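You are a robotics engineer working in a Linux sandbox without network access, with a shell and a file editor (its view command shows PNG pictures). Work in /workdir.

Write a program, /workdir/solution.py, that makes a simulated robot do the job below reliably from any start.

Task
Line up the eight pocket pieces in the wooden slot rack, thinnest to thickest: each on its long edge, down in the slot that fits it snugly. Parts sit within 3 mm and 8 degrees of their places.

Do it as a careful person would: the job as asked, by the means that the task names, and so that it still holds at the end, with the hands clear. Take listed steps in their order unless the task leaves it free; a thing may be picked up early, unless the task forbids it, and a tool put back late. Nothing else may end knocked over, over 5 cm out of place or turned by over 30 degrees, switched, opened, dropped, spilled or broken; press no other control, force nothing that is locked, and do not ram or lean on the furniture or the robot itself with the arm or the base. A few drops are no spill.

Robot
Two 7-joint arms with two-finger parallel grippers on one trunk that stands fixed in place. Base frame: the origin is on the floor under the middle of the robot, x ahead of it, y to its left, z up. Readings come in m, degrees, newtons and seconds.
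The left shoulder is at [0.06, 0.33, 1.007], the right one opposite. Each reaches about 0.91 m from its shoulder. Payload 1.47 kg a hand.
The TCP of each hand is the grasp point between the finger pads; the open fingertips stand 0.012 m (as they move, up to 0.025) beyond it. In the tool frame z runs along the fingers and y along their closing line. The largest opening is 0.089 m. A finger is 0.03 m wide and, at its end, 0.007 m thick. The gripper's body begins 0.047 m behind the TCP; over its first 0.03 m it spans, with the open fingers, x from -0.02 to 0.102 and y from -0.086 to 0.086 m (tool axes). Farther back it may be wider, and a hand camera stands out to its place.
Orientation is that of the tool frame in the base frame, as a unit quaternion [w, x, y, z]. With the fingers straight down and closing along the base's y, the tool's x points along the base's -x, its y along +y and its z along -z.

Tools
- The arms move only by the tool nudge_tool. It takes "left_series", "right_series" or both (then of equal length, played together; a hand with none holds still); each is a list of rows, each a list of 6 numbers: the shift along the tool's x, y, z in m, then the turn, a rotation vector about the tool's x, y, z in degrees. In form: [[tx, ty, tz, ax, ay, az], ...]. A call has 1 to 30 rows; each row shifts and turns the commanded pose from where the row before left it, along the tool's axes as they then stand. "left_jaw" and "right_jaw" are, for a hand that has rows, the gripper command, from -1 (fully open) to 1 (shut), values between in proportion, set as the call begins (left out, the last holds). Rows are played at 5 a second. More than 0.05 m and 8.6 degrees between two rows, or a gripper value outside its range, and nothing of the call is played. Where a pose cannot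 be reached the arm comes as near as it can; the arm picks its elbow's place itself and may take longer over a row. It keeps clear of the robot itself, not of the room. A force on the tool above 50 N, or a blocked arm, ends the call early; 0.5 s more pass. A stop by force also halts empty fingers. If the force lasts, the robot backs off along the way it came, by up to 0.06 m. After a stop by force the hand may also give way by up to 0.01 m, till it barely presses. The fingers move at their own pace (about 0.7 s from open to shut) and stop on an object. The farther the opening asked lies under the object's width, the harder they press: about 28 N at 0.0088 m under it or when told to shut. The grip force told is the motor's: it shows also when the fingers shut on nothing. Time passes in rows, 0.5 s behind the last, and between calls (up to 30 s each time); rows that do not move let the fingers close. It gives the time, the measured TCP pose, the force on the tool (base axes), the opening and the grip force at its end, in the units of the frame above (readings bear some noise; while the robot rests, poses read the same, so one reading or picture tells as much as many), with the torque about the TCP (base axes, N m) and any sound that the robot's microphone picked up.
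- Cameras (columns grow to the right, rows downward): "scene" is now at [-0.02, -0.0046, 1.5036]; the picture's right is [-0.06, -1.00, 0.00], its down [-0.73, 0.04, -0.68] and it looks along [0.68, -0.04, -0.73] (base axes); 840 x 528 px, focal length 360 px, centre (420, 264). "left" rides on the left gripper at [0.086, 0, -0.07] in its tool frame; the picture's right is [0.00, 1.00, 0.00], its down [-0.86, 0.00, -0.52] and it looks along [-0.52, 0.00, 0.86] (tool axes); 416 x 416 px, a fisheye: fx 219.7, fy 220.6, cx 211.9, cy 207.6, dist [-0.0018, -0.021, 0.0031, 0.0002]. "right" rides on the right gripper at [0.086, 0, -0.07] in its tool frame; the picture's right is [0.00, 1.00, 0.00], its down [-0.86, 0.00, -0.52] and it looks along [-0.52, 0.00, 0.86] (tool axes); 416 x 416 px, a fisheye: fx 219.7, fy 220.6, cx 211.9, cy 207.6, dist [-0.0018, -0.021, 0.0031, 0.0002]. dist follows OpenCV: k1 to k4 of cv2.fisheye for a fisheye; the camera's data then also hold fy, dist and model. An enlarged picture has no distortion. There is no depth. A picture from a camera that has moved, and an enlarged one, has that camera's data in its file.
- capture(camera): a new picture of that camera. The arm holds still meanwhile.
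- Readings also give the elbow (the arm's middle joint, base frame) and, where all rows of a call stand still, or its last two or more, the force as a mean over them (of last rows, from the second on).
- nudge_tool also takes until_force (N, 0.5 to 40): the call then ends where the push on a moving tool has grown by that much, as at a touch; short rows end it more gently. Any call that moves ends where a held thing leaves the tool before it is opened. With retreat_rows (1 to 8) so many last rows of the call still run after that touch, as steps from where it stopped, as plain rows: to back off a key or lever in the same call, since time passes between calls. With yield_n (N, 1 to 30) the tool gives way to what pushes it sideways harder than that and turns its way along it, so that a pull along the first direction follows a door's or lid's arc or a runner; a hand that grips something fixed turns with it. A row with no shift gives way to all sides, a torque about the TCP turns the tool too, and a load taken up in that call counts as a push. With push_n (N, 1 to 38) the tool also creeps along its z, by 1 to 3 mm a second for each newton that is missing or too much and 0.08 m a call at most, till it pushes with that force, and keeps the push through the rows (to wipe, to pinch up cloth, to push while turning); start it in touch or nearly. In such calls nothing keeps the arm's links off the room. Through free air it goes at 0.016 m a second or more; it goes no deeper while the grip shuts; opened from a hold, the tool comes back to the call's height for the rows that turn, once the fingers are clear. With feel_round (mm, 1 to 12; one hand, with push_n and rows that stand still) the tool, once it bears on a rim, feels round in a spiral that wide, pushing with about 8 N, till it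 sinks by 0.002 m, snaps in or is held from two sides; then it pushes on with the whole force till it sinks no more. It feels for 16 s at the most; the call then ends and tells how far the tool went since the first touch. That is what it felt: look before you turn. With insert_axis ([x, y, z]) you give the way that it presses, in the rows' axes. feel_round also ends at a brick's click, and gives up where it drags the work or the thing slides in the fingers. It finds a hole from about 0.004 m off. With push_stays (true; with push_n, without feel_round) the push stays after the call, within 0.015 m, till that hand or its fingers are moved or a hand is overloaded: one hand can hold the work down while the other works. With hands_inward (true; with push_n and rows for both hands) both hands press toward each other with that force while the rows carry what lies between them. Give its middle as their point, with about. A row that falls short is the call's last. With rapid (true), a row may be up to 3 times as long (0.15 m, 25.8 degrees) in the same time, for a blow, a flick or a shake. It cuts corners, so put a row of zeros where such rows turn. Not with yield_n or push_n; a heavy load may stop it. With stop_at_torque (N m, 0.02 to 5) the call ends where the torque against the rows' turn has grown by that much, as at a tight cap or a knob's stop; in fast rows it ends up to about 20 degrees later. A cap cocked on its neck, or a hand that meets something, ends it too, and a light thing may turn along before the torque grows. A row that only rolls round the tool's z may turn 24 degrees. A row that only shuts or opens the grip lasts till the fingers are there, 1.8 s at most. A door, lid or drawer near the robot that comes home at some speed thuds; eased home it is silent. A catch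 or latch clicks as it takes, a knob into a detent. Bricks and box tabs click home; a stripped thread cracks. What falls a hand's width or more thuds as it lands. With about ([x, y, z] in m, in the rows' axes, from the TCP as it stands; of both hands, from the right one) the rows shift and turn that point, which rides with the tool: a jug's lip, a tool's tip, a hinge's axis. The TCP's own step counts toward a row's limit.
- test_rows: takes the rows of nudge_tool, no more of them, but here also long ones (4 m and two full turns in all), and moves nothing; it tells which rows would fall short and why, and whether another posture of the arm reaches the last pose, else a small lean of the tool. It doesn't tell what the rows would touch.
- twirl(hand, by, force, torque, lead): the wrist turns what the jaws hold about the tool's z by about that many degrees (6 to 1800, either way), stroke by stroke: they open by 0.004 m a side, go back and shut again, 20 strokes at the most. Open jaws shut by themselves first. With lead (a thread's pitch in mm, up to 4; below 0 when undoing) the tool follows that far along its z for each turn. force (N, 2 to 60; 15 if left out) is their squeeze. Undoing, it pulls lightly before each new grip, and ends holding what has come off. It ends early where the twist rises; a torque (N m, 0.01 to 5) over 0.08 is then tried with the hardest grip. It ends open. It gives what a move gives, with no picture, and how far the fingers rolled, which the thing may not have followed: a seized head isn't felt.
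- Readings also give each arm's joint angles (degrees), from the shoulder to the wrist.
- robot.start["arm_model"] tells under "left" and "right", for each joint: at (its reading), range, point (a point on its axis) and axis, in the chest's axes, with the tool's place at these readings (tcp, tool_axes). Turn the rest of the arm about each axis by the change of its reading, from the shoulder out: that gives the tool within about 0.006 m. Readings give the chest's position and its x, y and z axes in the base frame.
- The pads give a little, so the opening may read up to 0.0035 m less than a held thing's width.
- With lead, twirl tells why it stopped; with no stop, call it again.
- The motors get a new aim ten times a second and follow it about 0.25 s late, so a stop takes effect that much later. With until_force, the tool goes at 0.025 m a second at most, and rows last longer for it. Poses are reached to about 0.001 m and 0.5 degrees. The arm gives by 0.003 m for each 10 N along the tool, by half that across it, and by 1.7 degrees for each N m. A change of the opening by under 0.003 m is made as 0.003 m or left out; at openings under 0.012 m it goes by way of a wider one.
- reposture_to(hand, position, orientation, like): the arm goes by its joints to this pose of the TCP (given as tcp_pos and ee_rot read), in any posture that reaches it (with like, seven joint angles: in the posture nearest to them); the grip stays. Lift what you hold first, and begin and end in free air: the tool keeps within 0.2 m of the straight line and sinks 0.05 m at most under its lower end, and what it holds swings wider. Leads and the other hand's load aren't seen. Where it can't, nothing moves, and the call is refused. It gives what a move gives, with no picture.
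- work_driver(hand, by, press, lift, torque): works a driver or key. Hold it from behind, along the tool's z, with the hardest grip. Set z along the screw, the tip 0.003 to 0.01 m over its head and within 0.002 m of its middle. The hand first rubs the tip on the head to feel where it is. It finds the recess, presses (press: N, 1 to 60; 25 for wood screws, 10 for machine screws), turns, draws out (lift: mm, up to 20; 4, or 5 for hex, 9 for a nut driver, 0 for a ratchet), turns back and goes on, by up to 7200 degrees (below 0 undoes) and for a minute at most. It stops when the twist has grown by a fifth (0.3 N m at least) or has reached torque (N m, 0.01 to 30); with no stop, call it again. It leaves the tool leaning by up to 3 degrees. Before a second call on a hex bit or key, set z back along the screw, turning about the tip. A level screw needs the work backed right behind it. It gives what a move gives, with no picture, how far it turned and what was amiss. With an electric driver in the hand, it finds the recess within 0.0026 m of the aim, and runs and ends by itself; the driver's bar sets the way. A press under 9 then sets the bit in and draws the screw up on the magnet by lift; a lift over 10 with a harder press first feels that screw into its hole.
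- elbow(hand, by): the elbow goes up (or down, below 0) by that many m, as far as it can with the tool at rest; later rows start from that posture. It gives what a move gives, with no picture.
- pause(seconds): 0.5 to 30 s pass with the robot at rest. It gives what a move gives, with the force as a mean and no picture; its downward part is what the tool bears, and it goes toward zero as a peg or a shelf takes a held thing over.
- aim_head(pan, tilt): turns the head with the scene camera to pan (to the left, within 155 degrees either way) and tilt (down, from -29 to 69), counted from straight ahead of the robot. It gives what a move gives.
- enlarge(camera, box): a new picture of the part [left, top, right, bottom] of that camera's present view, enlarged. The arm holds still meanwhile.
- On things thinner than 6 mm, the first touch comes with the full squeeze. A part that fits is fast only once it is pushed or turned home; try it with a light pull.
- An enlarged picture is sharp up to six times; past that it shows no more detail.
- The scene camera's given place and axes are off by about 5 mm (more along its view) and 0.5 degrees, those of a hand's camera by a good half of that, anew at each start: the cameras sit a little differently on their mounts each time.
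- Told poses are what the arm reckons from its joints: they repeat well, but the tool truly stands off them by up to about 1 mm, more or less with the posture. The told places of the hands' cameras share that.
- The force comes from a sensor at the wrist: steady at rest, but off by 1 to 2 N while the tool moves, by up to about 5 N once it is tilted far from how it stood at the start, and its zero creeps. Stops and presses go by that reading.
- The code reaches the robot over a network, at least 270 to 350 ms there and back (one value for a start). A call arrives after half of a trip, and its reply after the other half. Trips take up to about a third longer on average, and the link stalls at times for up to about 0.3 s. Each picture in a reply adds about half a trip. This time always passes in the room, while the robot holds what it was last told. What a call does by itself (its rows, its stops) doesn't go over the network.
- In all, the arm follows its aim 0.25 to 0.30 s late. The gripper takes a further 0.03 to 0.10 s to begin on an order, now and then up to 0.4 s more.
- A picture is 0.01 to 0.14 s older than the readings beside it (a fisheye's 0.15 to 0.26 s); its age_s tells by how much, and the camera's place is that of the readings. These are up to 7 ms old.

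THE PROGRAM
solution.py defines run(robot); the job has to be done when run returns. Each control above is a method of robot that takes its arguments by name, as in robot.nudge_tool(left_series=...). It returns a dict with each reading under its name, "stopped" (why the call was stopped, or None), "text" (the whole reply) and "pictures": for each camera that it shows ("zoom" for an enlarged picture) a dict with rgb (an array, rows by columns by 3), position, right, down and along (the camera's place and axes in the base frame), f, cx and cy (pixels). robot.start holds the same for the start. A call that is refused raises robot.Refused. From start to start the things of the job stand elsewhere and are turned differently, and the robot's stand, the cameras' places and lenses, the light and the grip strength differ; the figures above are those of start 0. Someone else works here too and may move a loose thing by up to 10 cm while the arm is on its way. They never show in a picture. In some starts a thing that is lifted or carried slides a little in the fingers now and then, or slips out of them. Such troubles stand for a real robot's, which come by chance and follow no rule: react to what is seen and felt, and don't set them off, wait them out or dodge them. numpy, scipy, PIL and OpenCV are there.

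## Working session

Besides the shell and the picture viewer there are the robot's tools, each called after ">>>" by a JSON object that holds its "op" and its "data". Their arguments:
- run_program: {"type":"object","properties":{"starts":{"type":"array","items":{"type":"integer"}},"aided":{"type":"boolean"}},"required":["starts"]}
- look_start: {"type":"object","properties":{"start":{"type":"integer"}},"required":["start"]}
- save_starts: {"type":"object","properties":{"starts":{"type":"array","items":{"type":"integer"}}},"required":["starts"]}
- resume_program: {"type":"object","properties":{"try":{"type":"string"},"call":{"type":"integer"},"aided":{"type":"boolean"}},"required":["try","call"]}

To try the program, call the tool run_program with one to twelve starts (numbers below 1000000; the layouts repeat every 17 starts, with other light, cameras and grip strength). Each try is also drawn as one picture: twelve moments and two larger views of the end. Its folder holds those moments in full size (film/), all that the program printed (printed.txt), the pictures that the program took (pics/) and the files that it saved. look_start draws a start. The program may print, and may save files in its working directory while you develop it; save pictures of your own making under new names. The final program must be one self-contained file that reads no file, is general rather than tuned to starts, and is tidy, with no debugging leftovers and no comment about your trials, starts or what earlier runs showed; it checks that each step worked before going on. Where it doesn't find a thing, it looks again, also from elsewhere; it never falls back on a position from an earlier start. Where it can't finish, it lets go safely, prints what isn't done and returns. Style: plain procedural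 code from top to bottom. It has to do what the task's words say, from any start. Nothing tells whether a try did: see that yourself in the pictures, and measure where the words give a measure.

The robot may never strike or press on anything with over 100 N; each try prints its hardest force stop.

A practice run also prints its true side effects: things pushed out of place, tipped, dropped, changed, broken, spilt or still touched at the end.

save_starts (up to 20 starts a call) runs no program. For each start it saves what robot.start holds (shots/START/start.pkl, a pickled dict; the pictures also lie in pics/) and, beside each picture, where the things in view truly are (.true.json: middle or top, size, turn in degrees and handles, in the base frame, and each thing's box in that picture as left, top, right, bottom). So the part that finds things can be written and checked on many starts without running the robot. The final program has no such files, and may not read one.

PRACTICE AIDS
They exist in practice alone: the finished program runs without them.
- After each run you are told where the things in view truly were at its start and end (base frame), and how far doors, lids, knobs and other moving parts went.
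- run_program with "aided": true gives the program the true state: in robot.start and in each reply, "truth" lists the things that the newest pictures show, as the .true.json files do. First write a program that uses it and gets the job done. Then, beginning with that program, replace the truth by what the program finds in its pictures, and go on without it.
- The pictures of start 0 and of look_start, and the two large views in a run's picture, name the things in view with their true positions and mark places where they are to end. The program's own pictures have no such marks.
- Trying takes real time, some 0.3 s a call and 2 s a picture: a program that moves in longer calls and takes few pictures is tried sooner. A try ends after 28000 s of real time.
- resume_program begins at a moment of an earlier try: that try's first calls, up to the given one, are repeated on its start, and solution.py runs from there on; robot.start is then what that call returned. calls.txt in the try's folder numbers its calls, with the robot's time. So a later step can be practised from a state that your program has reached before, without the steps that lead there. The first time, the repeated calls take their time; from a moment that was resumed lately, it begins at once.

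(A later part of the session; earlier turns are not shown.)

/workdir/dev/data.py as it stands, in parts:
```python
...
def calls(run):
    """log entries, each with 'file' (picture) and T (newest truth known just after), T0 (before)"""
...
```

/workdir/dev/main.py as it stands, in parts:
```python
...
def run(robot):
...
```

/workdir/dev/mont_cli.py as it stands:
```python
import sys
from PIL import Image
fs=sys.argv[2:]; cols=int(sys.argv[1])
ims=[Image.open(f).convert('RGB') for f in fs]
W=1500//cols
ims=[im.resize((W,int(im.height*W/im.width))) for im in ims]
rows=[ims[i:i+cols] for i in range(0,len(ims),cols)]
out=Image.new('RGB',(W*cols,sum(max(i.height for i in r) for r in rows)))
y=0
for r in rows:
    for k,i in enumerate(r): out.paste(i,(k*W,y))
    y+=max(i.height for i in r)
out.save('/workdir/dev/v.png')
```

>>> {"op": "run_program", "data": {"starts": [3001,3002,3003,3004,3005,3006,3007,3008,3009,3010,3011,3012]}}

```text
start 3001: the program ran to its end; ended at 386 s after 191 calls; force stops 0; side effects: none; picture: runs/044_start3001/film.png
truly, at the start (base frame, m): slot rack middle [0.58, -0.032, 0.778], turned -103.0 degrees; bottle opener middle [0.549, -0.391, 0.781], turned -81.0 degrees; key finder middle [0.643, 0.286, 0.783], turned -95.0 degrees; keyring light middle [0.637, -0.3, 0.781], turned 83.0 degrees; pocket loupe middle [0.555, 0.194, 0.783], turned -79.0 degrees; pocket compass middle [0.553, 0.284, 0.784], turned 95.0 degrees; pill case middle [0.639, -0.39, 0.782], turned -98.0 degrees; pocket tape measure middle [0.547, -0.301, 0.785], turned -86.0 degrees; pocket level middle [0.645, 0.196, 0.781], turned -93.0 degrees; line-up parts board middle [0.599, 0.24, 0.764], turned -89.0 degrees; line-up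 parts board middle [0.593, -0.345, 0.764], turned -89.0 degrees
truly, at the end (base frame, m): slot rack middle [0.58, -0.032, 0.778], turned -103.0 degrees; bottle opener middle [0.617, 0.103, 0.796], turned -103.0 degrees; key finder middle [0.61, 0.071, 0.798], turned -102.0 degrees; keyring light middle [0.604, 0.036, 0.796], turned 77.0 degrees; pocket loupe middle [0.595, 0.0, 0.796], turned -103.0 degrees; pocket compass middle [0.587, -0.038, 0.797], turned 78.0 degrees; pill case middle [0.578, -0.078, 0.795], turned -103.0 degrees; pocket tape measure middle [0.568, -0.12, 0.796], turned -103.0 degrees; pocket level middle [0.558, -0.164, 0.792], turned -103.0 degrees; line-up parts board middle [0.593, -0.345, 0.764], turned -89.0 degrees; capsule cap middle [0.77, -0.497, 0.802], turned -90.0 degrees
truly, parts that move: carabiner gate turns from 0 (shut) to 32 (open) degrees: -0 at the start, -0 to -0 on the way, -0 at the end; lifting lever turns from 0 (shut) to 38 (open) degrees: -0 at the start, -0 to -0 on the way, -0 at the end; tare key slides from 0 (shut) to 2 (open) mm: -0 at the start, -0 to -0 on the way, -0 at the end; scale power key slides from 0 (shut) to 2 (open) mm: -0 at the start, -0 to -0 on the way, -0 at the end
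All eight pieces stand in their slots.

start 3002: the program ran to its end; ended at 378 s after 194 calls; force stops 0; side effects: none; picture: runs/044_start3002/film.png
truly, at the start (base frame, m): slot rack middle [0.567, -0.061, 0.775], turned -78.0 degrees; bottle opener middle [0.517, -0.423, 0.781], turned -71.0 degrees; key finder middle [0.618, 0.324, 0.783], turned -97.0 degrees; keyring light middle [0.589, -0.318, 0.781], turned 93.0 degrees; pocket loupe middle [0.526, 0.235, 0.783], turned -81.0 degrees; pocket compass middle [0.528, 0.325, 0.784], turned 93.0 degrees; pill case middle [0.606, -0.406, 0.782], turned -88.0 degrees; pocket tape measure middle [0.501, -0.334, 0.785], turned -76.0 degrees; pocket level middle [0.616, 0.234, 0.781], turned -95.0 degrees; line-up parts board middle [0.572, 0.279, 0.764], turned -91.0 degrees; line-up parts board middle [0.553, -0.37, 0.764], turned -79.0 degrees
truly, at the end (base frame, m): slot rack middle [0.567, -0.061, 0.775], turned -78.0 degrees; bottle opener middle [0.547, 0.078, 0.791], turned -78.0 degrees; key finder middle [0.552, 0.045, 0.793], turned -78.0 degrees; keyring light middle [0.561, 0.012, 0.791], turned 102.0 degrees; pocket loupe middle [0.567, -0.025, 0.793], turned -78.0 degrees; pocket compass middle [0.576, -0.063, 0.794], turned 102.0 degrees; pill case middle [0.585, -0.103, 0.792], turned -78.0 degrees; pocket tape measure middle [0.594, -0.145, 0.795], turned -78.0 degrees; pocket level middle [0.602, -0.19, 0.791], turned -78.0 degrees; line-up parts board middle [0.553, -0.37, 0.764], turned -79.0 degrees; capsule cap middle [0.72, -0.497, 0.802], turned -90.0 degrees; pill capsule middle [0.72, -0.497, 0.782], turned -90.0 degrees; yellow fob light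 middle [0.717, -0.539, 0.768], turned -29.0 degrees; fob light button middle [0.726, -0.544, 0.773], slid to -0.0 (shut 0.0, open 0.002); digital caliper middle [0.732, 0.591, 0.763], turned -88.0 degrees; caliper slider middle [0.739, 0.665, 0.767], slid to -0.0 (shut 0.0, open 0.15)
truly, parts that move: caliper slider slides from 0 (shut) to 150 (open) mm: -0 at the start, -0 to -0 on the way, -0 at the end; fob light button slides from 0 (shut) to 2 (open) mm: -0 at the start, -0 to -0 on the way, -0 at the end; carabiner gate turns from 0 (shut) to 32 (open) degrees: -0 at the start, -0 to -0 on the way, -0 at the end; lifting lever turns from 0 (shut) to 38 (open) degrees: -0 at the start, -0 to -0 on the way, -0 at the end; tare key slides from 0 (shut) to 2 (open) mm: -0 at the start, -0 to -0 on the way, -0 at the end; scale power key slides from 0 (shut) to 2 (open) mm: -0 at the start, -0 to -0 on the way, -0 at the end
All eight pieces stand in their slots.

start 3003: the program ran to its end; ended at 382 s after 192 calls; force stops 0; side effects: none; picture: runs/044_start3003/film.png
truly, at the start (base frame, m): slot rack middle [0.591, -0.063, 0.775], turned 94.0 degrees; bottle opener middle [0.561, -0.407, 0.781], turned -76.0 degrees; key finder middle [0.659, 0.329, 0.783], turned -92.0 degrees; keyring light middle [0.641, -0.308, 0.781], turned 88.0 degrees; pocket loupe middle [0.575, 0.234, 0.783], turned -76.0 degrees; pocket compass middle [0.569, 0.324, 0.784], turned 98.0 degrees; pill case middle [0.651, -0.398, 0.782], turned -93.0 degrees; pocket tape measure middle [0.552, -0.318, 0.785], turned -81.0 degrees; pocket level middle [0.665, 0.24, 0.781], turned -90.0 degrees; line-up parts board middle [0.617, 0.282, 0.764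], turned -86.0 degrees; pocket scale middle [0.822, 0.348, 0.769], turned -93.0 degrees; line-up parts board middle [0.601, -0.358, 0.764], turned -84.0 degrees; check weight middle [0.845, 0.44, 0.772], turned -90.0 degrees; steel setting block middle [0.858, 0.515, 0.765], turned -78.0 degrees; digital caliper middle [0.782, 0.591, 0.763], turned -88.0 degrees
truly, at the end (base frame, m): slot rack middle [0.591, -0.063, 0.775], turned 94.0 degrees; bottle opener middle [0.593, -0.203, 0.791], turned -86.0 degrees; key finder middle [0.59, -0.17, 0.793], turned -86.0 degrees; keyring light middle [0.588, -0.135, 0.791], turned 94.0 degrees; pocket loupe middle [0.585, -0.099, 0.793], turned -86.0 degrees; pocket compass middle [0.583, -0.06, 0.794], turned 94.0 degrees; pill case middle [0.581, -0.018, 0.792], turned -86.0 degrees; pocket tape measure middle [0.578, 0.025, 0.795], turned -86.0 degrees; pocket level middle [0.575, 0.069, 0.791], turned -86.0 degrees; line-up parts board middle [0.601, -0.358, 0.764], turned -84.0 degrees; capsule cap middle [0.77, -0.497, 0.802], turned -90.0 degrees
truly, parts that move: carabiner gate turns from 0 (shut) to 32 (open) degrees: -0 at the start, -0 to -0 on the way, -0 at the end; lifting lever turns from 0 (shut) to 38 (open) degrees: -0 at the start, -0 to -0 on the way, -0 at the end; scale power key slides from 0 (shut) to 2 (open) mm: -0 at the start, -0 to -0 on the way, -0 at the end; tare key slides from 0 (shut) to 2 (open) mm: -0 at the start, -0 to -0 on the way, -0 at the end
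All eight pieces stand in their slots.

start 3004: the program ran to its end; ended at 368 s after 188 calls; force stops 0; side effects: none; picture: runs/044_start3004/film.png
truly, at the start (base frame, m): slot rack middle [0.609, 0.01, 0.775], turned -86.0 degrees; bottle opener middle [0.548, -0.333, 0.781], turned -82.0 degrees; key finder middle [0.643, 0.377, 0.783], turned -99.0 degrees; keyring light middle [0.637, -0.242, 0.781], turned 82.0 degrees; pocket loupe middle [0.549, 0.292, 0.783], turned -83.0 degrees; pocket compass middle [0.553, 0.382, 0.784], turned 91.0 degrees; pill case middle [0.638, -0.332, 0.782], turned -99.0 degrees; pocket tape measure middle [0.547, -0.243, 0.785], turned -87.0 degrees; pocket level middle [0.639, 0.287, 0.781], turned -97.0 degrees; line-up parts board middle [0.593, -0.287, 0.764], turned -90.0 degrees; line-up parts board middle [0.596, 0.335, 0.764], turned -93.0 degrees
truly, at the end (base frame, m): slot rack middle [0.609, 0.01, 0.775], turned -86.0 degrees; bottle opener middle [0.607, 0.151, 0.791], turned -86.0 degrees; key finder middle [0.61, 0.117, 0.793], turned -86.0 degrees; keyring light middle [0.612, 0.083, 0.791], turned 94.0 degrees; pocket loupe middle [0.616, 0.045, 0.793], turned -86.0 degrees; pocket compass middle [0.618, 0.007, 0.794], turned 94.0 degrees; pill case middle [0.62, -0.034, 0.792], turned -86.0 degrees; pocket tape measure middle [0.623, -0.078, 0.795], turned -86.0 degrees; pocket level middle [0.627, -0.122, 0.791], turned -86.0 degrees; line-up parts board middle [0.596, 0.335, 0.764], turned -93.0 degrees; line-up parts board middle [0.593, -0.287, 0.764], turned -90.0 degrees
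truly, parts that move: carabiner gate turns from 0 (shut) to 32 (open) degrees: -0 at the start, -0 to -0 on the way, -0 at the end; lifting lever turns from 0 (shut) to 38 (open) degrees: -0 at the start, -0 to -0 on the way, -0 at the end; tare key slides from 0 (shut) to 2 (open) mm: -0 at the start, -0 to -0 on the way, -0 at the end; scale power key slides from 0 (shut) to 2 (open) mm: -0 at the start, -0 to -0 on the way, -0 at the end
All eight pieces stand in their slots.

start 3005: the program ran to its end; ended at 371 s after 192 calls; force stops 0; side effects: none; picture: runs/044_start3005/film.png
truly, at the start (base frame, m): slot rack middle [0.727, -0.048, 0.775], turned -100.0 degrees; bottle opener middle [0.657, -0.42, 0.781], turned -75.0 degrees; key finder middle [0.74, 0.306, 0.783], turned -100.0 degrees; keyring light middle [0.736, -0.32, 0.781], turned 89.0 degrees; pocket loupe middle [0.643, 0.223, 0.783], turned -84.0 degrees; pocket compass middle [0.65, 0.312, 0.784], turned 90.0 degrees; pill case middle [0.746, -0.41, 0.782], turned -92.0 degrees; pocket tape measure middle [0.646, -0.331, 0.785], turned -80.0 degrees; pocket level middle [0.733, 0.216, 0.781], turned -98.0 degrees
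truly, at the end (base frame, m): slot rack middle [0.727, -0.048, 0.775], turned -100.0 degrees; bottle opener middle [0.76, 0.088, 0.791], turned -100.0 degrees; key finder middle [0.755, 0.056, 0.793], turned -100.0 degrees; keyring light middle [0.749, 0.022, 0.791], turned 79.0 degrees; pocket loupe middle [0.742, -0.015, 0.793], turned -100.0 degrees; pocket compass middle [0.734, -0.053, 0.794], turned 80.0 degrees; pill case middle [0.727, -0.094, 0.792], turned -101.0 degrees; pocket tape measure middle [0.719, -0.135, 0.795], turned -100.0 degrees; pocket level middle [0.711, -0.18, 0.791], turned -100.0 degrees
truly, parts that move: carabiner gate turns from 0 (shut) to 32 (open) degrees: -0 at the start, -0 to -0 on the way, -0 at the end; orange pen thumb slider slides from 0 (shut) to 8 (open) mm: 0 at the start, 0 to 0 on the way, 0 at the end; lifting lever turns from 0 (shut) to 38 (open) degrees: -0 at the start, -0 to -0 on the way, -0 at the end; tare key slides from 0 (shut) to 2 (open) mm: -0 at the start, -0 to -0 on the way, -0 at the end; scale power key slides from 0 (shut) to 2 (open) mm: -0 at the start, -0 to -0 on the way, -0 at the end
All eight pieces stand in their slots.

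start 3006: the program ran to its end; ended at 372 s after 196 calls; force stops 0; side effects: none; picture: runs/044_start3006/film.png
truly, at the start (base frame, m): slot rack middle [0.623, 0.092, 0.775], turned -93.0 degrees; bottle opener middle [0.576, -0.29, 0.781], turned -80.0 degrees; key finder middle [0.655, 0.465, 0.783], turned -102.0 degrees; keyring light middle [0.662, -0.196, 0.781], turned 84.0 degrees; pocket loupe middle [0.556, 0.384, 0.783], turned -86.0 degrees; pocket compass middle [0.565, 0.474, 0.784], turned 88.0 degrees; pill case middle [0.666, -0.286, 0.782], turned -97.0 degrees; pocket tape measure middle [0.573, -0.2, 0.785], turned -85.0 degrees; pocket level middle [0.646, 0.375, 0.781], turned -100.0 degrees; line-up parts board middle [0.619, -0.243, 0.764], turned -88.0 degrees; line-up parts board middle [0.606, 0.424, 0.764], turned -96.0 degrees
truly, at the end (base frame, m): slot rack middle [0.623, 0.092, 0.775], turned -93.0 degrees; bottle opener middle [0.638, 0.231, 0.791], turned -93.0 degrees; key finder middle [0.637, 0.198, 0.793], turned -93.0 degrees; keyring light middle [0.635, 0.164, 0.791], turned 87.0 degrees; pocket loupe middle [0.634, 0.126, 0.793], turned -93.0 degrees; pocket compass middle [0.632, 0.087, 0.794], turned 87.0 degrees; pill case middle [0.63, 0.046, 0.792], turned -93.0 degrees; pocket tape measure middle [0.627, 0.004, 0.795], turned -93.0 degrees; pocket level middle [0.624, -0.042, 0.791], turned -93.0 degrees; line-up parts board middle [0.606, 0.424, 0.764], turned -96.0 degrees
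truly, parts that move: carabiner gate turns from 0 (shut) to 32 (open) degrees: -0 at the start, -0 to -0 on the way, -0 at the end; lifting lever turns from 0 (shut) to 38 (open) degrees: -0 at the start, -0 to -0 on the way, -0 at the end; tare key slides from 0 (shut) to 2 (open) mm: -0 at the start, -0 to -0 on the way, -0 at the end; scale power key slides from 0 (shut) to 2 (open) mm: -0 at the start, -0 to -0 on the way, -0 at the end; orange pen thumb slider slides from 0 (shut) to 8 (open) mm: 0 at the start, 0 to 0 on the way, 0 at the end
All eight pieces stand in their slots.

start 3007: the program ran to its end; ended at 438 s after 217 calls; force stops 0; side effects: none; picture: runs/044_start3007/film.png
truly, at the start (base frame, m): slot rack middle [0.739, 0.041, 0.775], turned -86.0 degrees; bottle opener middle [0.638, -0.327, 0.781], turned -81.0 degrees; key finder middle [0.744, 0.402, 0.783], turned -86.0 degrees; keyring light middle [0.726, -0.236, 0.781], turned 83.0 degrees; pocket loupe middle [0.671, 0.297, 0.783], turned -70.0 degrees; pocket compass middle [0.655, 0.386, 0.784], turned 104.0 degrees; pill case middle [0.728, -0.326, 0.782], turned -98.0 degrees; pocket tape measure middle [0.636, -0.237, 0.785], turned -86.0 degrees; pocket level middle [0.76, 0.313, 0.781], turned -84.0 degrees
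truly, at the end (base frame, m): slot rack middle [0.739, 0.041, 0.775], turned -86.0 degrees; bottle opener middle [0.737, 0.181, 0.791], turned -86.0 degrees; key finder middle [0.74, 0.148, 0.793], turned -86.0 degrees; keyring light middle [0.742, 0.114, 0.791], turned 94.0 degrees; pocket loupe middle [0.745, 0.077, 0.793], turned -86.0 degrees; pocket compass middle [0.748, 0.038, 0.794], turned 94.0 degrees; pill case middle [0.75, -0.003, 0.792], turned -86.0 degrees; pocket tape measure middle [0.754, -0.046, 0.795], turned -86.0 degrees; pocket level middle [0.757, -0.091, 0.791], turned -86.0 degrees
truly, parts that move: carabiner gate turns from 0 (shut) to 32 (open) degrees: -0 at the start, -0 to -0 on the way, -0 at the end; lifting lever turns from 0 (shut) to 38 (open) degrees: -0 at the start, -0 to -0 on the way, -0 at the end; tare key slides from 0 (shut) to 2 (open) mm: -0 at the start, -0 to -0 on the way, -0 at the end; scale power key slides from 0 (shut) to 2 (open) mm: -0 at the start, -0 to -0 on the way, -0 at the end; orange pen thumb slider slides from 0 (shut) to 8 (open) mm: 0 at the start, 0 to 0 on the way, 0 at the end
All eight pieces stand in their slots.

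start 3008: the program ran to its end; ended at 366 s after 193 calls; force stops 0; side effects: none; picture: runs/044_start3008/film.png
truly, at the start (base frame, m): slot rack middle [0.694, -0.071, 0.778], turned 74.0 degrees; bottle opener middle [0.662, -0.385, 0.781], turned -81.0 degrees; key finder middle [0.735, 0.357, 0.783], turned -93.0 degrees; keyring light middle [0.75, -0.293, 0.781], turned 83.0 degrees; pocket loupe middle [0.651, 0.262, 0.783], turned -77.0 degrees; pocket compass middle [0.646, 0.352, 0.784], turned 97.0 degrees; pill case middle [0.752, -0.383, 0.782], turned -98.0 degrees; pocket tape measure middle [0.66, -0.295, 0.785], turned -86.0 degrees; pocket level middle [0.741, 0.267, 0.781], turned -91.0 degrees; line-up parts board middle [0.706, -0.339, 0.764], turned -89.0 degrees
truly, at the end (base frame, m): slot rack middle [0.694, -0.071, 0.778], turned 75.0 degrees; bottle opener middle [0.648, -0.203, 0.796], turned -105.0 degrees; key finder middle [0.658, -0.172, 0.798], turned -105.0 degrees; keyring light middle [0.667, -0.137, 0.796], turned 75.0 degrees; pocket loupe middle [0.676, -0.102, 0.796], turned -105.0 degrees; pocket compass middle [0.688, -0.065, 0.797], turned 75.0 degrees; pill case middle [0.698, -0.025, 0.795], turned -105.0 degrees; pocket tape measure middle [0.711, 0.017, 0.796], turned -105.0 degrees; pocket level middle [0.722, 0.06, 0.792], turned -106.0 degrees
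truly, parts that move: carabiner gate turns from 0 (shut) to 32 (open) degrees: -0 at the start, -0 to -0 on the way, -0 at the end; orange pen thumb slider slides from 0 (shut) to 8 (open) mm: 0 at the start, 0 to 0 on the way, 0 at the end; tare key slides from 0 (shut) to 2 (open) mm: -0 at the start, -0 to -0 on the way, -0 at the end; caliper slider slides from 0 (shut) to 150 (open) mm: -0 at the start, -0 to -0 on the way, -0 at the end; lifting lever turns from 0 (shut) to 38 (open) degrees: -0 at the start, -0 to -0 on the way, -0 at the end; gauge plunger slides from 0 (shut) to 30 (open) mm: -0 at the start, -0 to -0 on the way, -0 at the end
All eight pieces stand in their slots.

start 3009: the program ran to its end; ended at 384 s after 195 calls; force stops 0; side effects: none; picture: runs/044_start3009/film.png
truly, at the start (base frame, m): slot rack middle [0.663, 0.053, 0.778], turned -81.0 degrees; bottle opener middle [0.646, -0.308, 0.781], turned -83.0 degrees; key finder middle [0.749, 0.365, 0.783], turned -94.0 degrees; keyring light middle [0.738, -0.221, 0.781], turned 81.0 degrees; pocket loupe middle [0.661, 0.272, 0.783], turned -78.0 degrees; pocket compass middle [0.659, 0.362, 0.784], turned 96.0 degrees; pill case middle [0.736, -0.311, 0.782], turned -100.0 degrees; pocket tape measure middle [0.648, -0.218, 0.785], turned -88.0 degrees; pocket level middle [0.751, 0.275, 0.781], turned -92.0 degrees
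truly, at the end (base frame, m): slot rack middle [0.663, 0.053, 0.778], turned -81.0 degrees; bottle opener middle [0.651, 0.192, 0.796], turned -81.0 degrees; key finder middle [0.656, 0.16, 0.798], turned -81.0 degrees; keyring light middle [0.661, 0.125, 0.796], turned 98.0 degrees; pocket loupe middle [0.666, 0.088, 0.797], turned -81.0 degrees; pocket compass middle [0.671, 0.049, 0.797], turned 99.0 degrees; pill case middle [0.679, 0.01, 0.795], turned -81.0 degrees; pocket tape measure middle [0.686, -0.033, 0.796], turned -81.0 degrees; pocket level middle [0.691, -0.078, 0.792], turned -81.0 degrees
truly, parts that move: lifting lever turns from 0 (shut) to 38 (open) degrees: -0 at the start, -0 to -0 on the way, -0 at the end; tare key slides from 0 (shut) to 2 (open) mm: -0 at the start, -0 to -0 on the way, -0 at the end; scale power key slides from 0 (shut) to 2 (open) mm: -0 at the start, -0 to -0 on the way, -0 at the end
All eight pieces stand in their slots.

start 3010: the program ran to its end; ended at 410 s after 204 calls; force stops 0; side effects: none; picture: runs/044_start3010/film.png
truly, at the start (base frame, m): slot rack middle [0.542, -0.04, 0.778], turned 77.0 degrees; bottle opener middle [0.498, -0.354, 0.781], turned -81.0 degrees; key finder middle [0.603, 0.317, 0.783], turned -107.0 degrees; keyring light middle [0.585, -0.262, 0.781], turned 83.0 degrees; pocket loupe middle [0.497, 0.246, 0.783], turned -91.0 degrees; pocket compass middle [0.515, 0.334, 0.784], turned 83.0 degrees; pill case middle [0.588, -0.352, 0.782], turned -98.0 degrees; pocket tape measure middle [0.495, -0.264, 0.785], turned -86.0 degrees; pocket level middle [0.586, 0.229, 0.781], turned -105.0 degrees; line-up parts board middle [0.55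, 0.282, 0.764], turned -101.0 degrees; line-up parts board middle [0.541, -0.308, 0.764], turned -89.0 degrees
truly, at the end (base frame, m): slot rack middle [0.542, -0.04, 0.778], turned 77.0 degrees; bottle opener middle [0.503, -0.174, 0.796], turned -103.0 degrees; key finder middle [0.511, -0.142, 0.798], turned -103.0 degrees; keyring light middle [0.519, -0.108, 0.796], turned 77.0 degrees; pocket loupe middle [0.527, -0.072, 0.796], turned -103.0 degrees; pocket compass middle [0.536, -0.034, 0.797], turned 77.0 degrees; pill case middle [0.545, 0.006, 0.795], turned -103.0 degrees; pocket tape measure middle [0.555, 0.048, 0.796], turned -103.0 degrees; pocket level middle [0.566, 0.092, 0.792], turned -103.0 degrees; line-up parts board middle [0.542, -0.308, 0.764], turned -89.0 degrees; capsule cap middle [0.72, -0.447, 0.802], turned -90.0 degrees; yellow fob light middle [0.717, -0.489, 0.768], turned -29.0 degrees; fob light button middle [0.726, -0.494, 0.773], slid to -0.0 (shut 0.0, open 0.002); pill capsule middle [0.72, -0.447, 0.782], turned -90.0 degrees; digital caliper middle [0.732, 0.641, 0.763], turned -88.0 degrees; line-up parts board middle [0.55, 0.282, 0.764], turned -101.0 degrees
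truly, parts that move: caliper slider slides from 0 (shut) to 150 (open) mm: -0 at the start, -0 to -0 on the way, -0 at the end; fob light button slides from 0 (shut) to 2 (open) mm: -0 at the start, -0 to -0 on the way, -0 at the end; carabiner gate turns from 0 (shut) to 32 (open) degrees: -0 at the start, -0 to -0 on the way, -0 at the end; orange pen thumb slider slides from 0 (shut) to 8 (open) mm: 0 at the start, 0 to 0 on the way, 0 at the end; tare key slides from 0 (shut) to 2 (open) mm: -0 at the start, -0 to -0 on the way, -0 at the end; lifting lever turns from 0 (shut) to 38 (open) degrees: -0 at the start, -0 to -0 on the way, -0 at the end
All eight pieces stand in their slots.

start 3011: the program ran to its end; ended at 376 s after 198 calls; force stops 0; side effects: none; picture: runs/044_start3011/film.png
truly, at the start (base frame, m): slot rack middle [0.531, 0.006, 0.775], turned 109.0 degrees; bottle opener middle [0.517, -0.373, 0.781], turned -75.0 degrees; key finder middle [0.594, 0.378, 0.783], turned -103.0 degrees; keyring light middle [0.595, -0.273, 0.781], turned 89.0 degrees; pocket loupe middle [0.494, 0.299, 0.783], turned -87.0 degrees; pocket compass middle [0.504, 0.389, 0.784], turned 87.0 degrees; pill case middle [0.606, -0.362, 0.782], turned -92.0 degrees; pocket tape measure middle [0.506, -0.283, 0.785], turned -80.0 degrees; pocket level middle [0.583, 0.289, 0.781], turned -101.0 degrees; line-up parts board middle [0.544, 0.339, 0.764], turned -97.0 degrees; pocket scale middle [0.772, 0.398, 0.769], turned -93.0 degrees; check weight middle [0.795, 0.49, 0.772], turned -90.0 degrees; steel setting block middle [0.808, 0.565, 0.765], turned -78.0 degrees; digital caliper middle [0.732, 0.641, 0.763], turned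 -88.0 degrees
truly, at the end (base frame, m): slot rack middle [0.532, 0.006, 0.775], turned 109.0 degrees; bottle opener middle [0.57, -0.128, 0.791], turned -71.0 degrees; key finder middle [0.559, -0.097, 0.793], turned -71.0 degrees; keyring light middle [0.549, -0.064, 0.791], turned 109.0 degrees; pocket loupe middle [0.536, -0.03, 0.793], turned -71.0 degrees; pocket compass middle [0.524, 0.007, 0.794], turned 109.0 degrees; pill case middle [0.509, 0.047, 0.792], turned -71.0 degrees; pocket tape measure middle [0.495, 0.087, 0.795], turned -71.0 degrees; pocket level middle [0.481, 0.129, 0.791], turned -70.0 degrees; line-up parts board middle [0.544, 0.339, 0.764], turned -97.0 degrees; line-up parts board middle [0.556, -0.323, 0.764], turned -83.0 degrees; capsule cap middle [0.72, -0.447, 0.802], turned -90.0 degrees; yellow fob light middle [0.717, -0.489, 0.768], turned -29.0 degrees; fob light button middle [0.726, -0.494, 0.773], slid to -0.0 (shut 0.0, open 0.002); pill capsule middle [0.72, -0.447, 0.782], turned -90.0 degrees; digital caliper middle [0.732, 0.641, 0.763], turned -88.0 degrees
truly, parts that move: caliper slider slides from 0 (shut) to 150 (open) mm: -0 at the start, -0 to -0 on the way, -0 at the end; fob light button slides from 0 (shut) to 2 (open) mm: -0 at the start, -0 to -0 on the way, -0 at the end; carabiner gate turns from 0 (shut) to 32 (open) degrees: -0 at the start, -0 to -0 on the way, -0 at the end; tare key slides from 0 (shut) to 2 (open) mm: -0 at the start, -0 to -0 on the way, -0 at the end; lifting lever turns from 0 (shut) to 38 (open) degrees: -0 at the start, -0 to -0 on the way, -0 at the end; gauge plunger slides from 0 (shut) to 30 (open) mm: -0 at the start, -0 to -0 on the way, -0 at the end
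All eight pieces stand in their slots.

start 3012: the program ran to its end; ended at 385 s after 195 calls; force stops 0; side effects: none; picture: runs/044_start3012/film.png
truly, at the start (base frame, m): slot rack middle [0.6, 0.103, 0.775], turned -93.0 degrees; bottle opener middle [0.506, -0.234, 0.781], turned -81.0 degrees; key finder middle [0.606, 0.492, 0.783], turned -97.0 degrees; keyring light middle [0.595, -0.142, 0.781], turned 83.0 degrees; pocket loupe middle [0.514, 0.404, 0.783], turned -81.0 degrees; pocket compass middle [0.516, 0.494, 0.784], turned 93.0 degrees; pill case middle [0.596, -0.232, 0.782], turned -98.0 degrees; pocket tape measure middle [0.505, -0.144, 0.785], turned -86.0 degrees; pocket level middle [0.604, 0.402, 0.781], turned -95.0 degrees; line-up parts board middle [0.56, 0.448, 0.764], turned -91.0 degrees; line-up parts board middle [0.551, -0.188, 0.764], turned -89.0 degrees
truly, at the end (base frame, m): slot rack middle [0.6, 0.103, 0.775], turned -93.0 degrees; bottle opener middle [0.615, 0.243, 0.791], turned -93.0 degrees; key finder middle [0.614, 0.21, 0.793], turned -93.0 degrees; keyring light middle [0.612, 0.175, 0.791], turned 87.0 degrees; pocket loupe middle [0.61, 0.138, 0.793], turned -93.0 degrees; pocket compass middle [0.608, 0.098, 0.794], turned 87.0 degrees; pill case middle [0.607, 0.058, 0.792], turned -93.0 degrees; pocket tape measure middle [0.604, 0.015, 0.795], turned -93.0 degrees; pocket level middle [0.601, -0.03, 0.791], turned -93.0 degrees; line-up parts board middle [0.56, 0.448, 0.764], turned -91.0 degrees; scale power key middle [0.73, 0.534, 0.777], slid to -0.0 (shut 0.0, open 0.002); tare key middle [0.726, 0.466, 0.777], slid to -0.0 (shut 0.0, open 0.002)
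truly, parts that move: scale power key slides from 0 (shut) to 2 (open) mm: -0 at the start, -0 to -0 on the way, -0 at the end; tare key slides from 0 (shut) to 2 (open) mm: -0 at the start, -0 to -0 on the way, -0 at the end; carabiner gate turns from 0 (shut) to 32 (open) degrees: -0 at the start, -0 to -0 on the way, -0 at the end; lifting lever turns from 0 (shut) to 38 (open) degrees: -0 at the start, -0 to -0 on the way, -0 at the end; gauge plunger slides from 0 (shut) to 30 (open) mm: -0 at the start, -0 to -0 on the way, -0 at the end; orange pen thumb slider slides from 0 (shut) to 8 (open) mm: 0 at the start, 0 to 0 on the way, 0 at the end
All eight pieces stand in their slots.
```

```bash
cd /workdir && cat > dev/t44.py <<'EOF'
import numpy as np
D={
3001:((.58,-.032,.778,-103),[(.617,.103,.796,-103),(.61,.071,.798,-102),(.604,.036,.796,77),(.595,0,.796,-103),(.587,-.038,.797,78),(.578,-.078,.795,-103),(.568,-.12,.796,-103),(.558,-.164,.792,-103)]),
3002:((.567,-.061,.775,-78),[(.547,.078,.791,-78),(.552,.045,.793,-78),(.561,.012,.791,102),(.567,-.025,.793,-78),(.576,-.063,.794,102),(.585,-.103,.792,-78),(.594,-.145,.795,-78),(.602,-.19,.791,-78)]),
3003:((.591,-.063,.775,94),[(.593,-.203,.791,-86),(.59,-.17,.793,-86),(.588,-.135,.791,94),(.585,-.099,.793,-86),(.583,-.06,.794,94),(.581,-.018,.792,-86),(.578,.025,.795,-86),(.575,.069,.791,-86)]),
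3004:((.609,.01,.775,-86),[(.607,.151,.791,-86),(.61,.117,.793,-86),(.612,.083,.791,94),(.616,.045,.793,-86),(.618,.007,.794,94),(.62,-.034,.792,-86),(.623,-.078,.795,-86),(.627,-.122,.791,-86)]),
3005:((.727,-.048,.775,-100),[(.76,.088,.791,-100),(.755,.056,.793,-100),(.749,.022,.791,79),(.742,-.015,.793,-100),(.734,-.053,.794,80),(.727,-.094,.792,-101),(.719,-.135,.795,-100),(.711,-.18,.791,-100)]),
3006:((.623,.092,.775,-93),[(.638,.231,.791,-93),(.637,.198,.793,-93),(.635,.164,.791,87),(.634,.126,.793,-93),(.632,.087,.794,87),(.63,.046,.792,-93),(.627,.004,.795,-93),(.624,-.042,.791,-93)]),
3007:((.739,.041,.775,-86),[(.737,.181,.791,-86),(.74,.148,.793,-86),(.742,.114,.791,94),(.745,.077,.793,-86),(.748,.038,.794,94),(.75,-.003,.792,-86),(.754,-.046,.795,-86),(.757,-.091,.791,-86)]),
3008:((.694,-.071,.778,75),[(.648,-.203,.796,-105),(.658,-.172,.798,-105),(.667,-.137,.796,75),(.676,-.102,.796,-105),(.688,-.065,.797,75),(.698,-.025,.795,-105),(.711,.017,.796,-105),(.722,.06,.792,-106)]),
3009:((.663,.053,.778,-81),[(.651,.192,.796,-81),(.656,.16,.798,-81),(.661,.125,.796,98),(.666,.088,.797,-81),(.671,.049,.797,99),(.679,.01,.795,-81),(.686,-.033,.796,-81),(.691,-.078,.792,-81)]),
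3010:((.542,-.04,.778,77),[(.503,-.174,.796,-103),(.511,-.142,.798,-103),(.519,-.108,.796,77),(.527,-.072,.796,-103),(.536,-.034,.797,77),(.545,.006,.795,-103),(.555,.048,.796,-103),(.566,.092,.792,-103)]),
3011:((.532,.006,.775,109),[(.57,-.128,.791,-71),(.559,-.097,.793,-71),(.549,-.064,.791,109),(.536,-.03,.793,-71),(.524,.007,.794,109),(.509,.047,.792,-71),(.495,.087,.795,-71),(.481,.129,.791,-70)]),
3012:((.6,.103,.775,-93),[(.615,.243,.791,-93),(.614,.21,.793,-93),(.612,.175,.791,87),(.61,.138,.793,-93),(.608,.098,.794,87),(.607,.058,.792,-93),(.604,.015,.795,-93),(.601,-.03,.791,-93)])}
S=np.array([-140,-107,-72,-35,4,45,88,133]); H=np.array([26,30,27,30,33,29,34,27])
for k,(r,P) in D.items():
    P=np.array(P); a=np.radians(r[3]); u=np.array([np.cos(a),np.sin(a)]); v=np.array([-u[1],u[0]])
    d=(P[:,:2]-r[:2])*1000; e=np.hypot(d@u-S,d@v-7.5)
    z=P[:,2]*1000-(r[2]*1000+15-12+H/2); 
    if r[2]>.776: z=z-np.polyfit(S,z,1)[0]*S
    print(k,'max plan %.1f mm, height %.1f mm, turn %d deg'%(e.max(),abs(z).max(),abs((P[:,3]-r[3]+90)%180-90).max()))
EOF
python dev/t44.py
for d in runs/044_*; do python - "$d" <<'EOF'
import sys
c=[l.split()[3] for l in open(sys.argv[1]+'/calls.txt') if len(l.split())>3]
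s=[i+1 for i in range(len(c)-2) if c[i:i+3]==['enlarge']*3 and c[i-1]!='enlarge']
print(sys.argv[1][5:],len(c),'surveys at',s)
EOF
done
python - <<'EOF'
import glob,subprocess
fs=[sorted(glob.glob(d+'/pics/*zoom.png'))[-3] for d in sorted(glob.glob('/workdir/runs/044_*'))]
subprocess.run(['python','/workdir/dev/mont_cli.py','4']+fs)
EOF
```

```text
3001 max plan 1.8 mm, height 0.6 mm, turn 1 deg
3002 max plan 1.9 mm, height 0.5 mm, turn 0 deg
3003 max plan 1.1 mm, height 0.5 mm, turn 0 deg
3004 max plan 2.0 mm, height 0.5 mm, turn 0 deg
3005 max plan 2.1 mm, height 0.5 mm, turn 1 deg
3006 max plan 2.0 mm, height 0.5 mm, turn 0 deg
3007 max plan 1.4 mm, height 0.5 mm, turn 0 deg
3008 max plan 2.8 mm, height 0.6 mm, turn 1 deg
3009 max plan 2.5 mm, height 0.5 mm, turn 1 deg
3010 max plan 1.6 mm, height 0.6 mm, turn 0 deg
3011 max plan 1.5 mm, height 0.5 mm, turn 1 deg
3012 max plan 1.9 mm, height 0.5 mm, turn 0 deg
044_start3001 191 surveys at [5, 189]
044_start3002 194 surveys at [5, 192]
044_start3003 192 surveys at [5, 190]
044_start3004 188 surveys at [5, 186]
044_start3005 192 surveys at [5, 190]
044_start3006 196 surveys at [5, 194]
044_start3007 217 surveys at [5, 190, 215]
044_start3008 193 surveys at [5, 191]
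044_start3009 195 surveys at [5, 193]
044_start3010 204 surveys at [5, 91, 202]
044_start3011 198 surveys at [5, 196]
044_start3012 195 surveys at [5, 193]
```

View /workdir/dev/v.png

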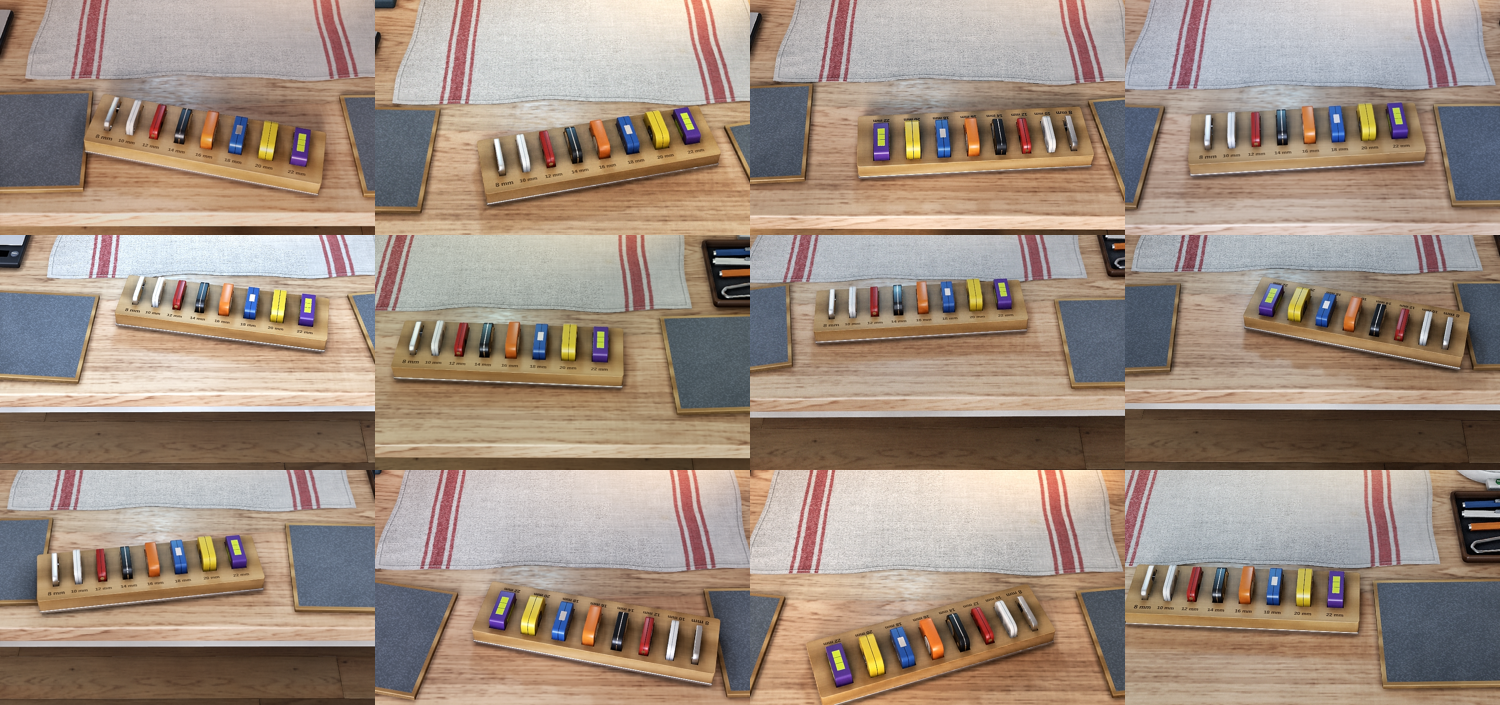

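```bash
cd /workdir && sed -n 76,104p runs/044_start3010/calls.txt | tr '\n' ';'; echo; sed -n 174,194p runs/044_start3007/calls.txt | tr '\n' ';'; echo; python - <<'EOF'
import glob,subprocess
def pics(run):
    c=[l.split() for l in open(run+'/calls.txt') if len(l.split())>3]
    n=[int(l[0]) for l in c if l[3] in('enlarge','capture')]
    fs=[f for f in sorted(glob.glob(run+'/pics/*.png')) if not f.split('/')[-1].startswith('000')]
    return dict(zip(n,fs))
a=pics('runs/044_start3010'); b=pics('runs/044_start3007')
A=[k for k in a if 78<=k<=100]; B=[k for k in b if 174<=k<=196]; print(A,B)
subprocess.run(['python','dev/mont_cli.py','5']+[a[k] for k in A]+[b[k] for k in B])
EOF
```

```text
76 165.1 s nudge_tool;77 166.4 s nudge_tool;78 168.7 s nudge_tool;79 170.2 s nudge_tool;80 173.0 s nudge_tool;81 173.3 s enlarge;82 175.9 s nudge_tool;83 176.3 s enlarge;84 178.9 s nudge_tool;85 182.2 s nudge_tool;86 183.8 s nudge_tool;87 185.3 s nudge_tool;88 187.0 s nudge_tool;89 190.3 s nudge_tool;90 192.2 s reposture_to;91 192.5 s enlarge;92 193.1 s enlarge;93 193.7 s enlarge;94 211.5 s nudge_tool;95 211.9 s enlarge;96 215.5 s nudge_tool;97 216.0 s enlarge;98 218.6 s nudge_tool;99 222.0 s nudge_tool;100 223.5 s nudge_tool;101 225.2 s nudge_tool;102 227.7 s nudge_tool;103 228.1 s enlarge;104 230.3 s nudge_tool;
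174 347.9 s nudge_tool;175 348.3 s enlarge;176 350.6 s nudge_tool;177 351.0 s enlarge;178 353.0 s nudge_tool;179 356.3 s nudge_tool;180 357.6 s nudge_tool;181 359.2 s nudge_tool;182 362.4 s nudge_tool;183 367.3 s nudge_tool;184 368.6 s nudge_tool;185 369.8 s nudge_tool;186 371.3 s nudge_tool;187 375.7 s nudge_tool;188 377.2 s nudge_tool;189 378.7 s reposture_to;190 379.0 s enlarge;191 379.5 s enlarge;192 380.1 s enlarge;193 396.9 s nudge_tool;194 397.2 s enlarge;
[81, 83, 91, 92, 93, 95, 97] [175, 177, 190, 191, 192, 194, 196]
```

View /workdir/dev/v.png

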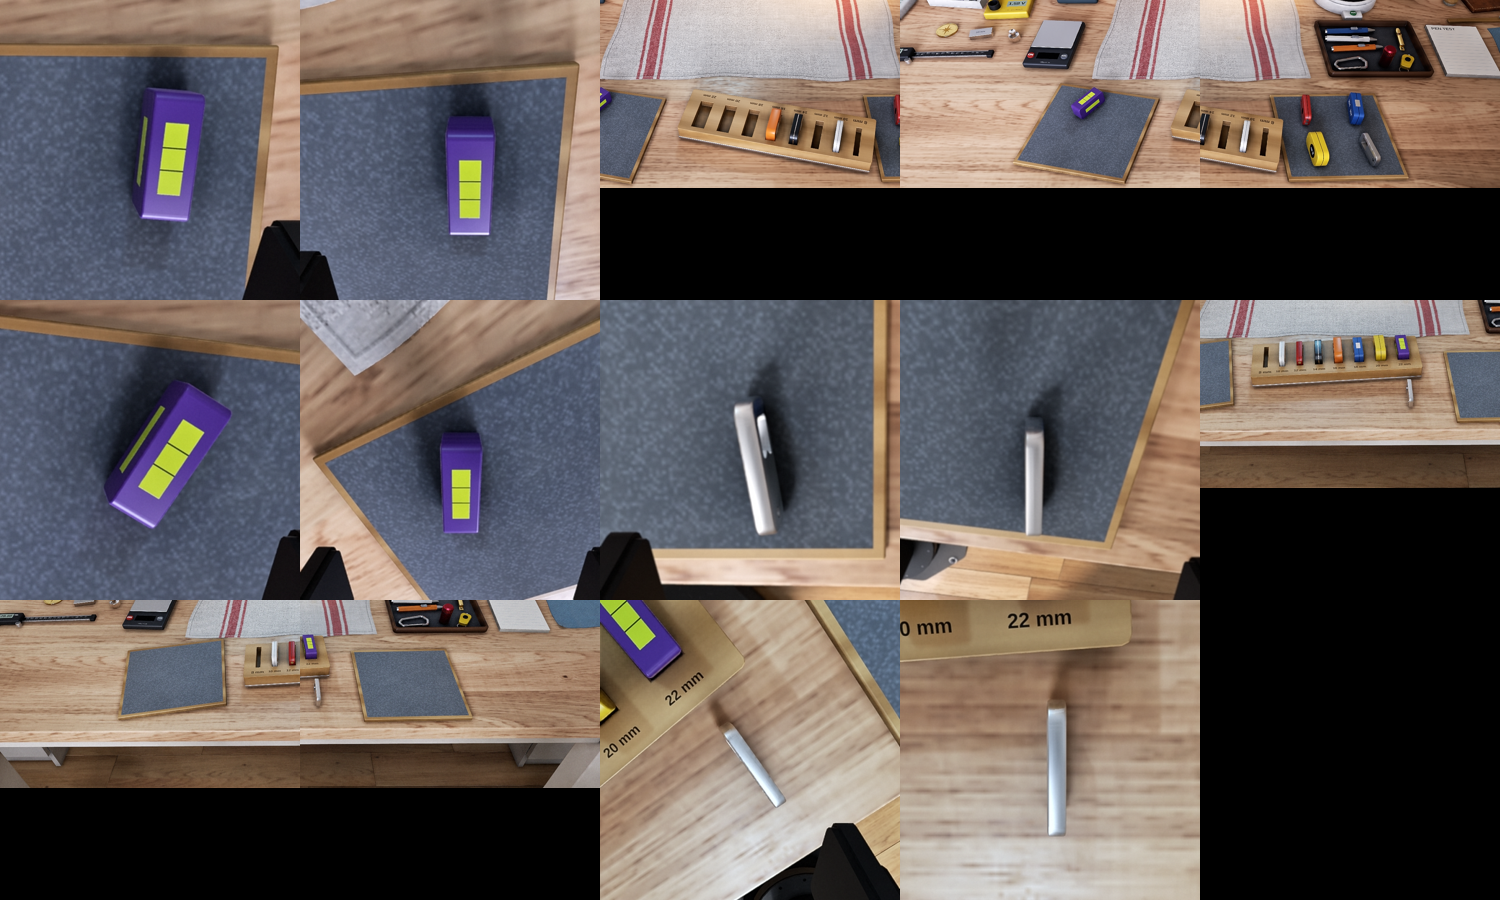

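```bash
cd /workdir && cat > solution.py <<'EOF'
def run(robot):
    print("\n".join(l for l in robot.start["text"].split("\n") if l.startswith(("clock", "left_tcp", "left_finger", "left_grip"))))
EOF
```

```text
(no output)
```

>>> {"op": "resume_program", "data": {"try": "044_start3010", "call": 86}}

```text
start 3010: the program ran to its end; ended at 184 s after 0 calls; force stops 0; side effects: none; picture: runs/045_start3010/film.png
truly, at the start (base frame, m): slot rack middle [0.542, -0.04, 0.778], turned 77.0 degrees; bottle opener middle [0.498, -0.354, 0.781], turned -81.0 degrees; key finder middle [0.603, 0.317, 0.783], turned -107.0 degrees; keyring light middle [0.585, -0.262, 0.781], turned 83.0 degrees; pocket loupe middle [0.497, 0.246, 0.783], turned -91.0 degrees; pocket compass middle [0.515, 0.334, 0.784], turned 83.0 degrees; pill case middle [0.588, -0.352, 0.782], turned -98.0 degrees; pocket tape measure middle [0.495, -0.264, 0.785], turned -86.0 degrees; pocket level middle [0.586, 0.229, 0.781], turned -105.0 degrees; line-up parts board middle [0.55, 0.282, 0.764], turned -101.0 degrees; line-up parts board middle [0.541, -0.308, 0.764], turned -89.0 degrees
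truly, at the end (base frame, m): slot rack middle [0.542, -0.04, 0.778], turned 77.0 degrees; bottle opener middle [0.498, -0.354, 0.781], turned -81.0 degrees; key finder middle [0.511, -0.142, 0.798], turned -103.0 degrees; keyring light middle [0.585, -0.262, 0.781], turned 83.0 degrees; pocket loupe middle [0.527, -0.072, 0.796], turned -103.0 degrees; pocket compass middle [0.536, -0.034, 0.797], turned 77.0 degrees; pill case middle [0.588, -0.352, 0.782], turned -98.0 degrees; pocket tape measure middle [0.495, -0.264, 0.785], turned -86.0 degrees; pocket level middle [0.598, 0.291, 0.781], turned -126.0 degrees; line-up parts board middle [0.55, 0.282, 0.764], turned -101.0 degrees; pocket scale middle [0.772, 0.398, 0.769], turned -93.0 degrees; striped linen tea towel middle [0.891, 0.0, 0.761], its own corners [[0.681, 0.305, 0.761], [0.684, -0.295, 0.761], [1.107, -0.298, 0.761], [1.103, 0.301, 0.762]], 100% lying open; lifting lever middle [0.96, 0.318, 0.851], turned to -0.0 degrees (shut 0.0, open 38.0); gauge plunger middle [0.96, 0.385, 0.824], slid to -0.0 (shut 0.0, open 0.03); line-up parts board middle [0.542, -0.308, 0.764], turned -89.0 degrees; capsule cap middle [0.72, -0.447, 0.802], turned -90.0 degrees
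truly, parts that move: caliper slider slides from 0 (shut) to 150 (open) mm: -0 at the start, -0 to -0 on the way, -0 at the end; lifting lever turns from 0 (shut) to 38 (open) degrees: -0 at the start, -0 to -0 on the way, -0 at the end; gauge plunger slides from 0 (shut) to 30 (open) mm: -0 at the start, -0 to -0 on the way, -0 at the end
clock: 183.8
left_tcp_pos: [0.5864, 0.2299, 0.8052]
left_finger_gap: 0.0
left_grip_force: 22.5
```

```bash
cd /workdir && cp dev/clean_v11.py solution.py && md5sum solution.py runs/044_start3012/solution.py && python -m py_compile solution.py
```

```text
b3fae41a8e87a35f99b577a5aabd21f5  solution.py
b3fae41a8e87a35f99b577a5aabd21f5  runs/044_start3012/solution.py
```

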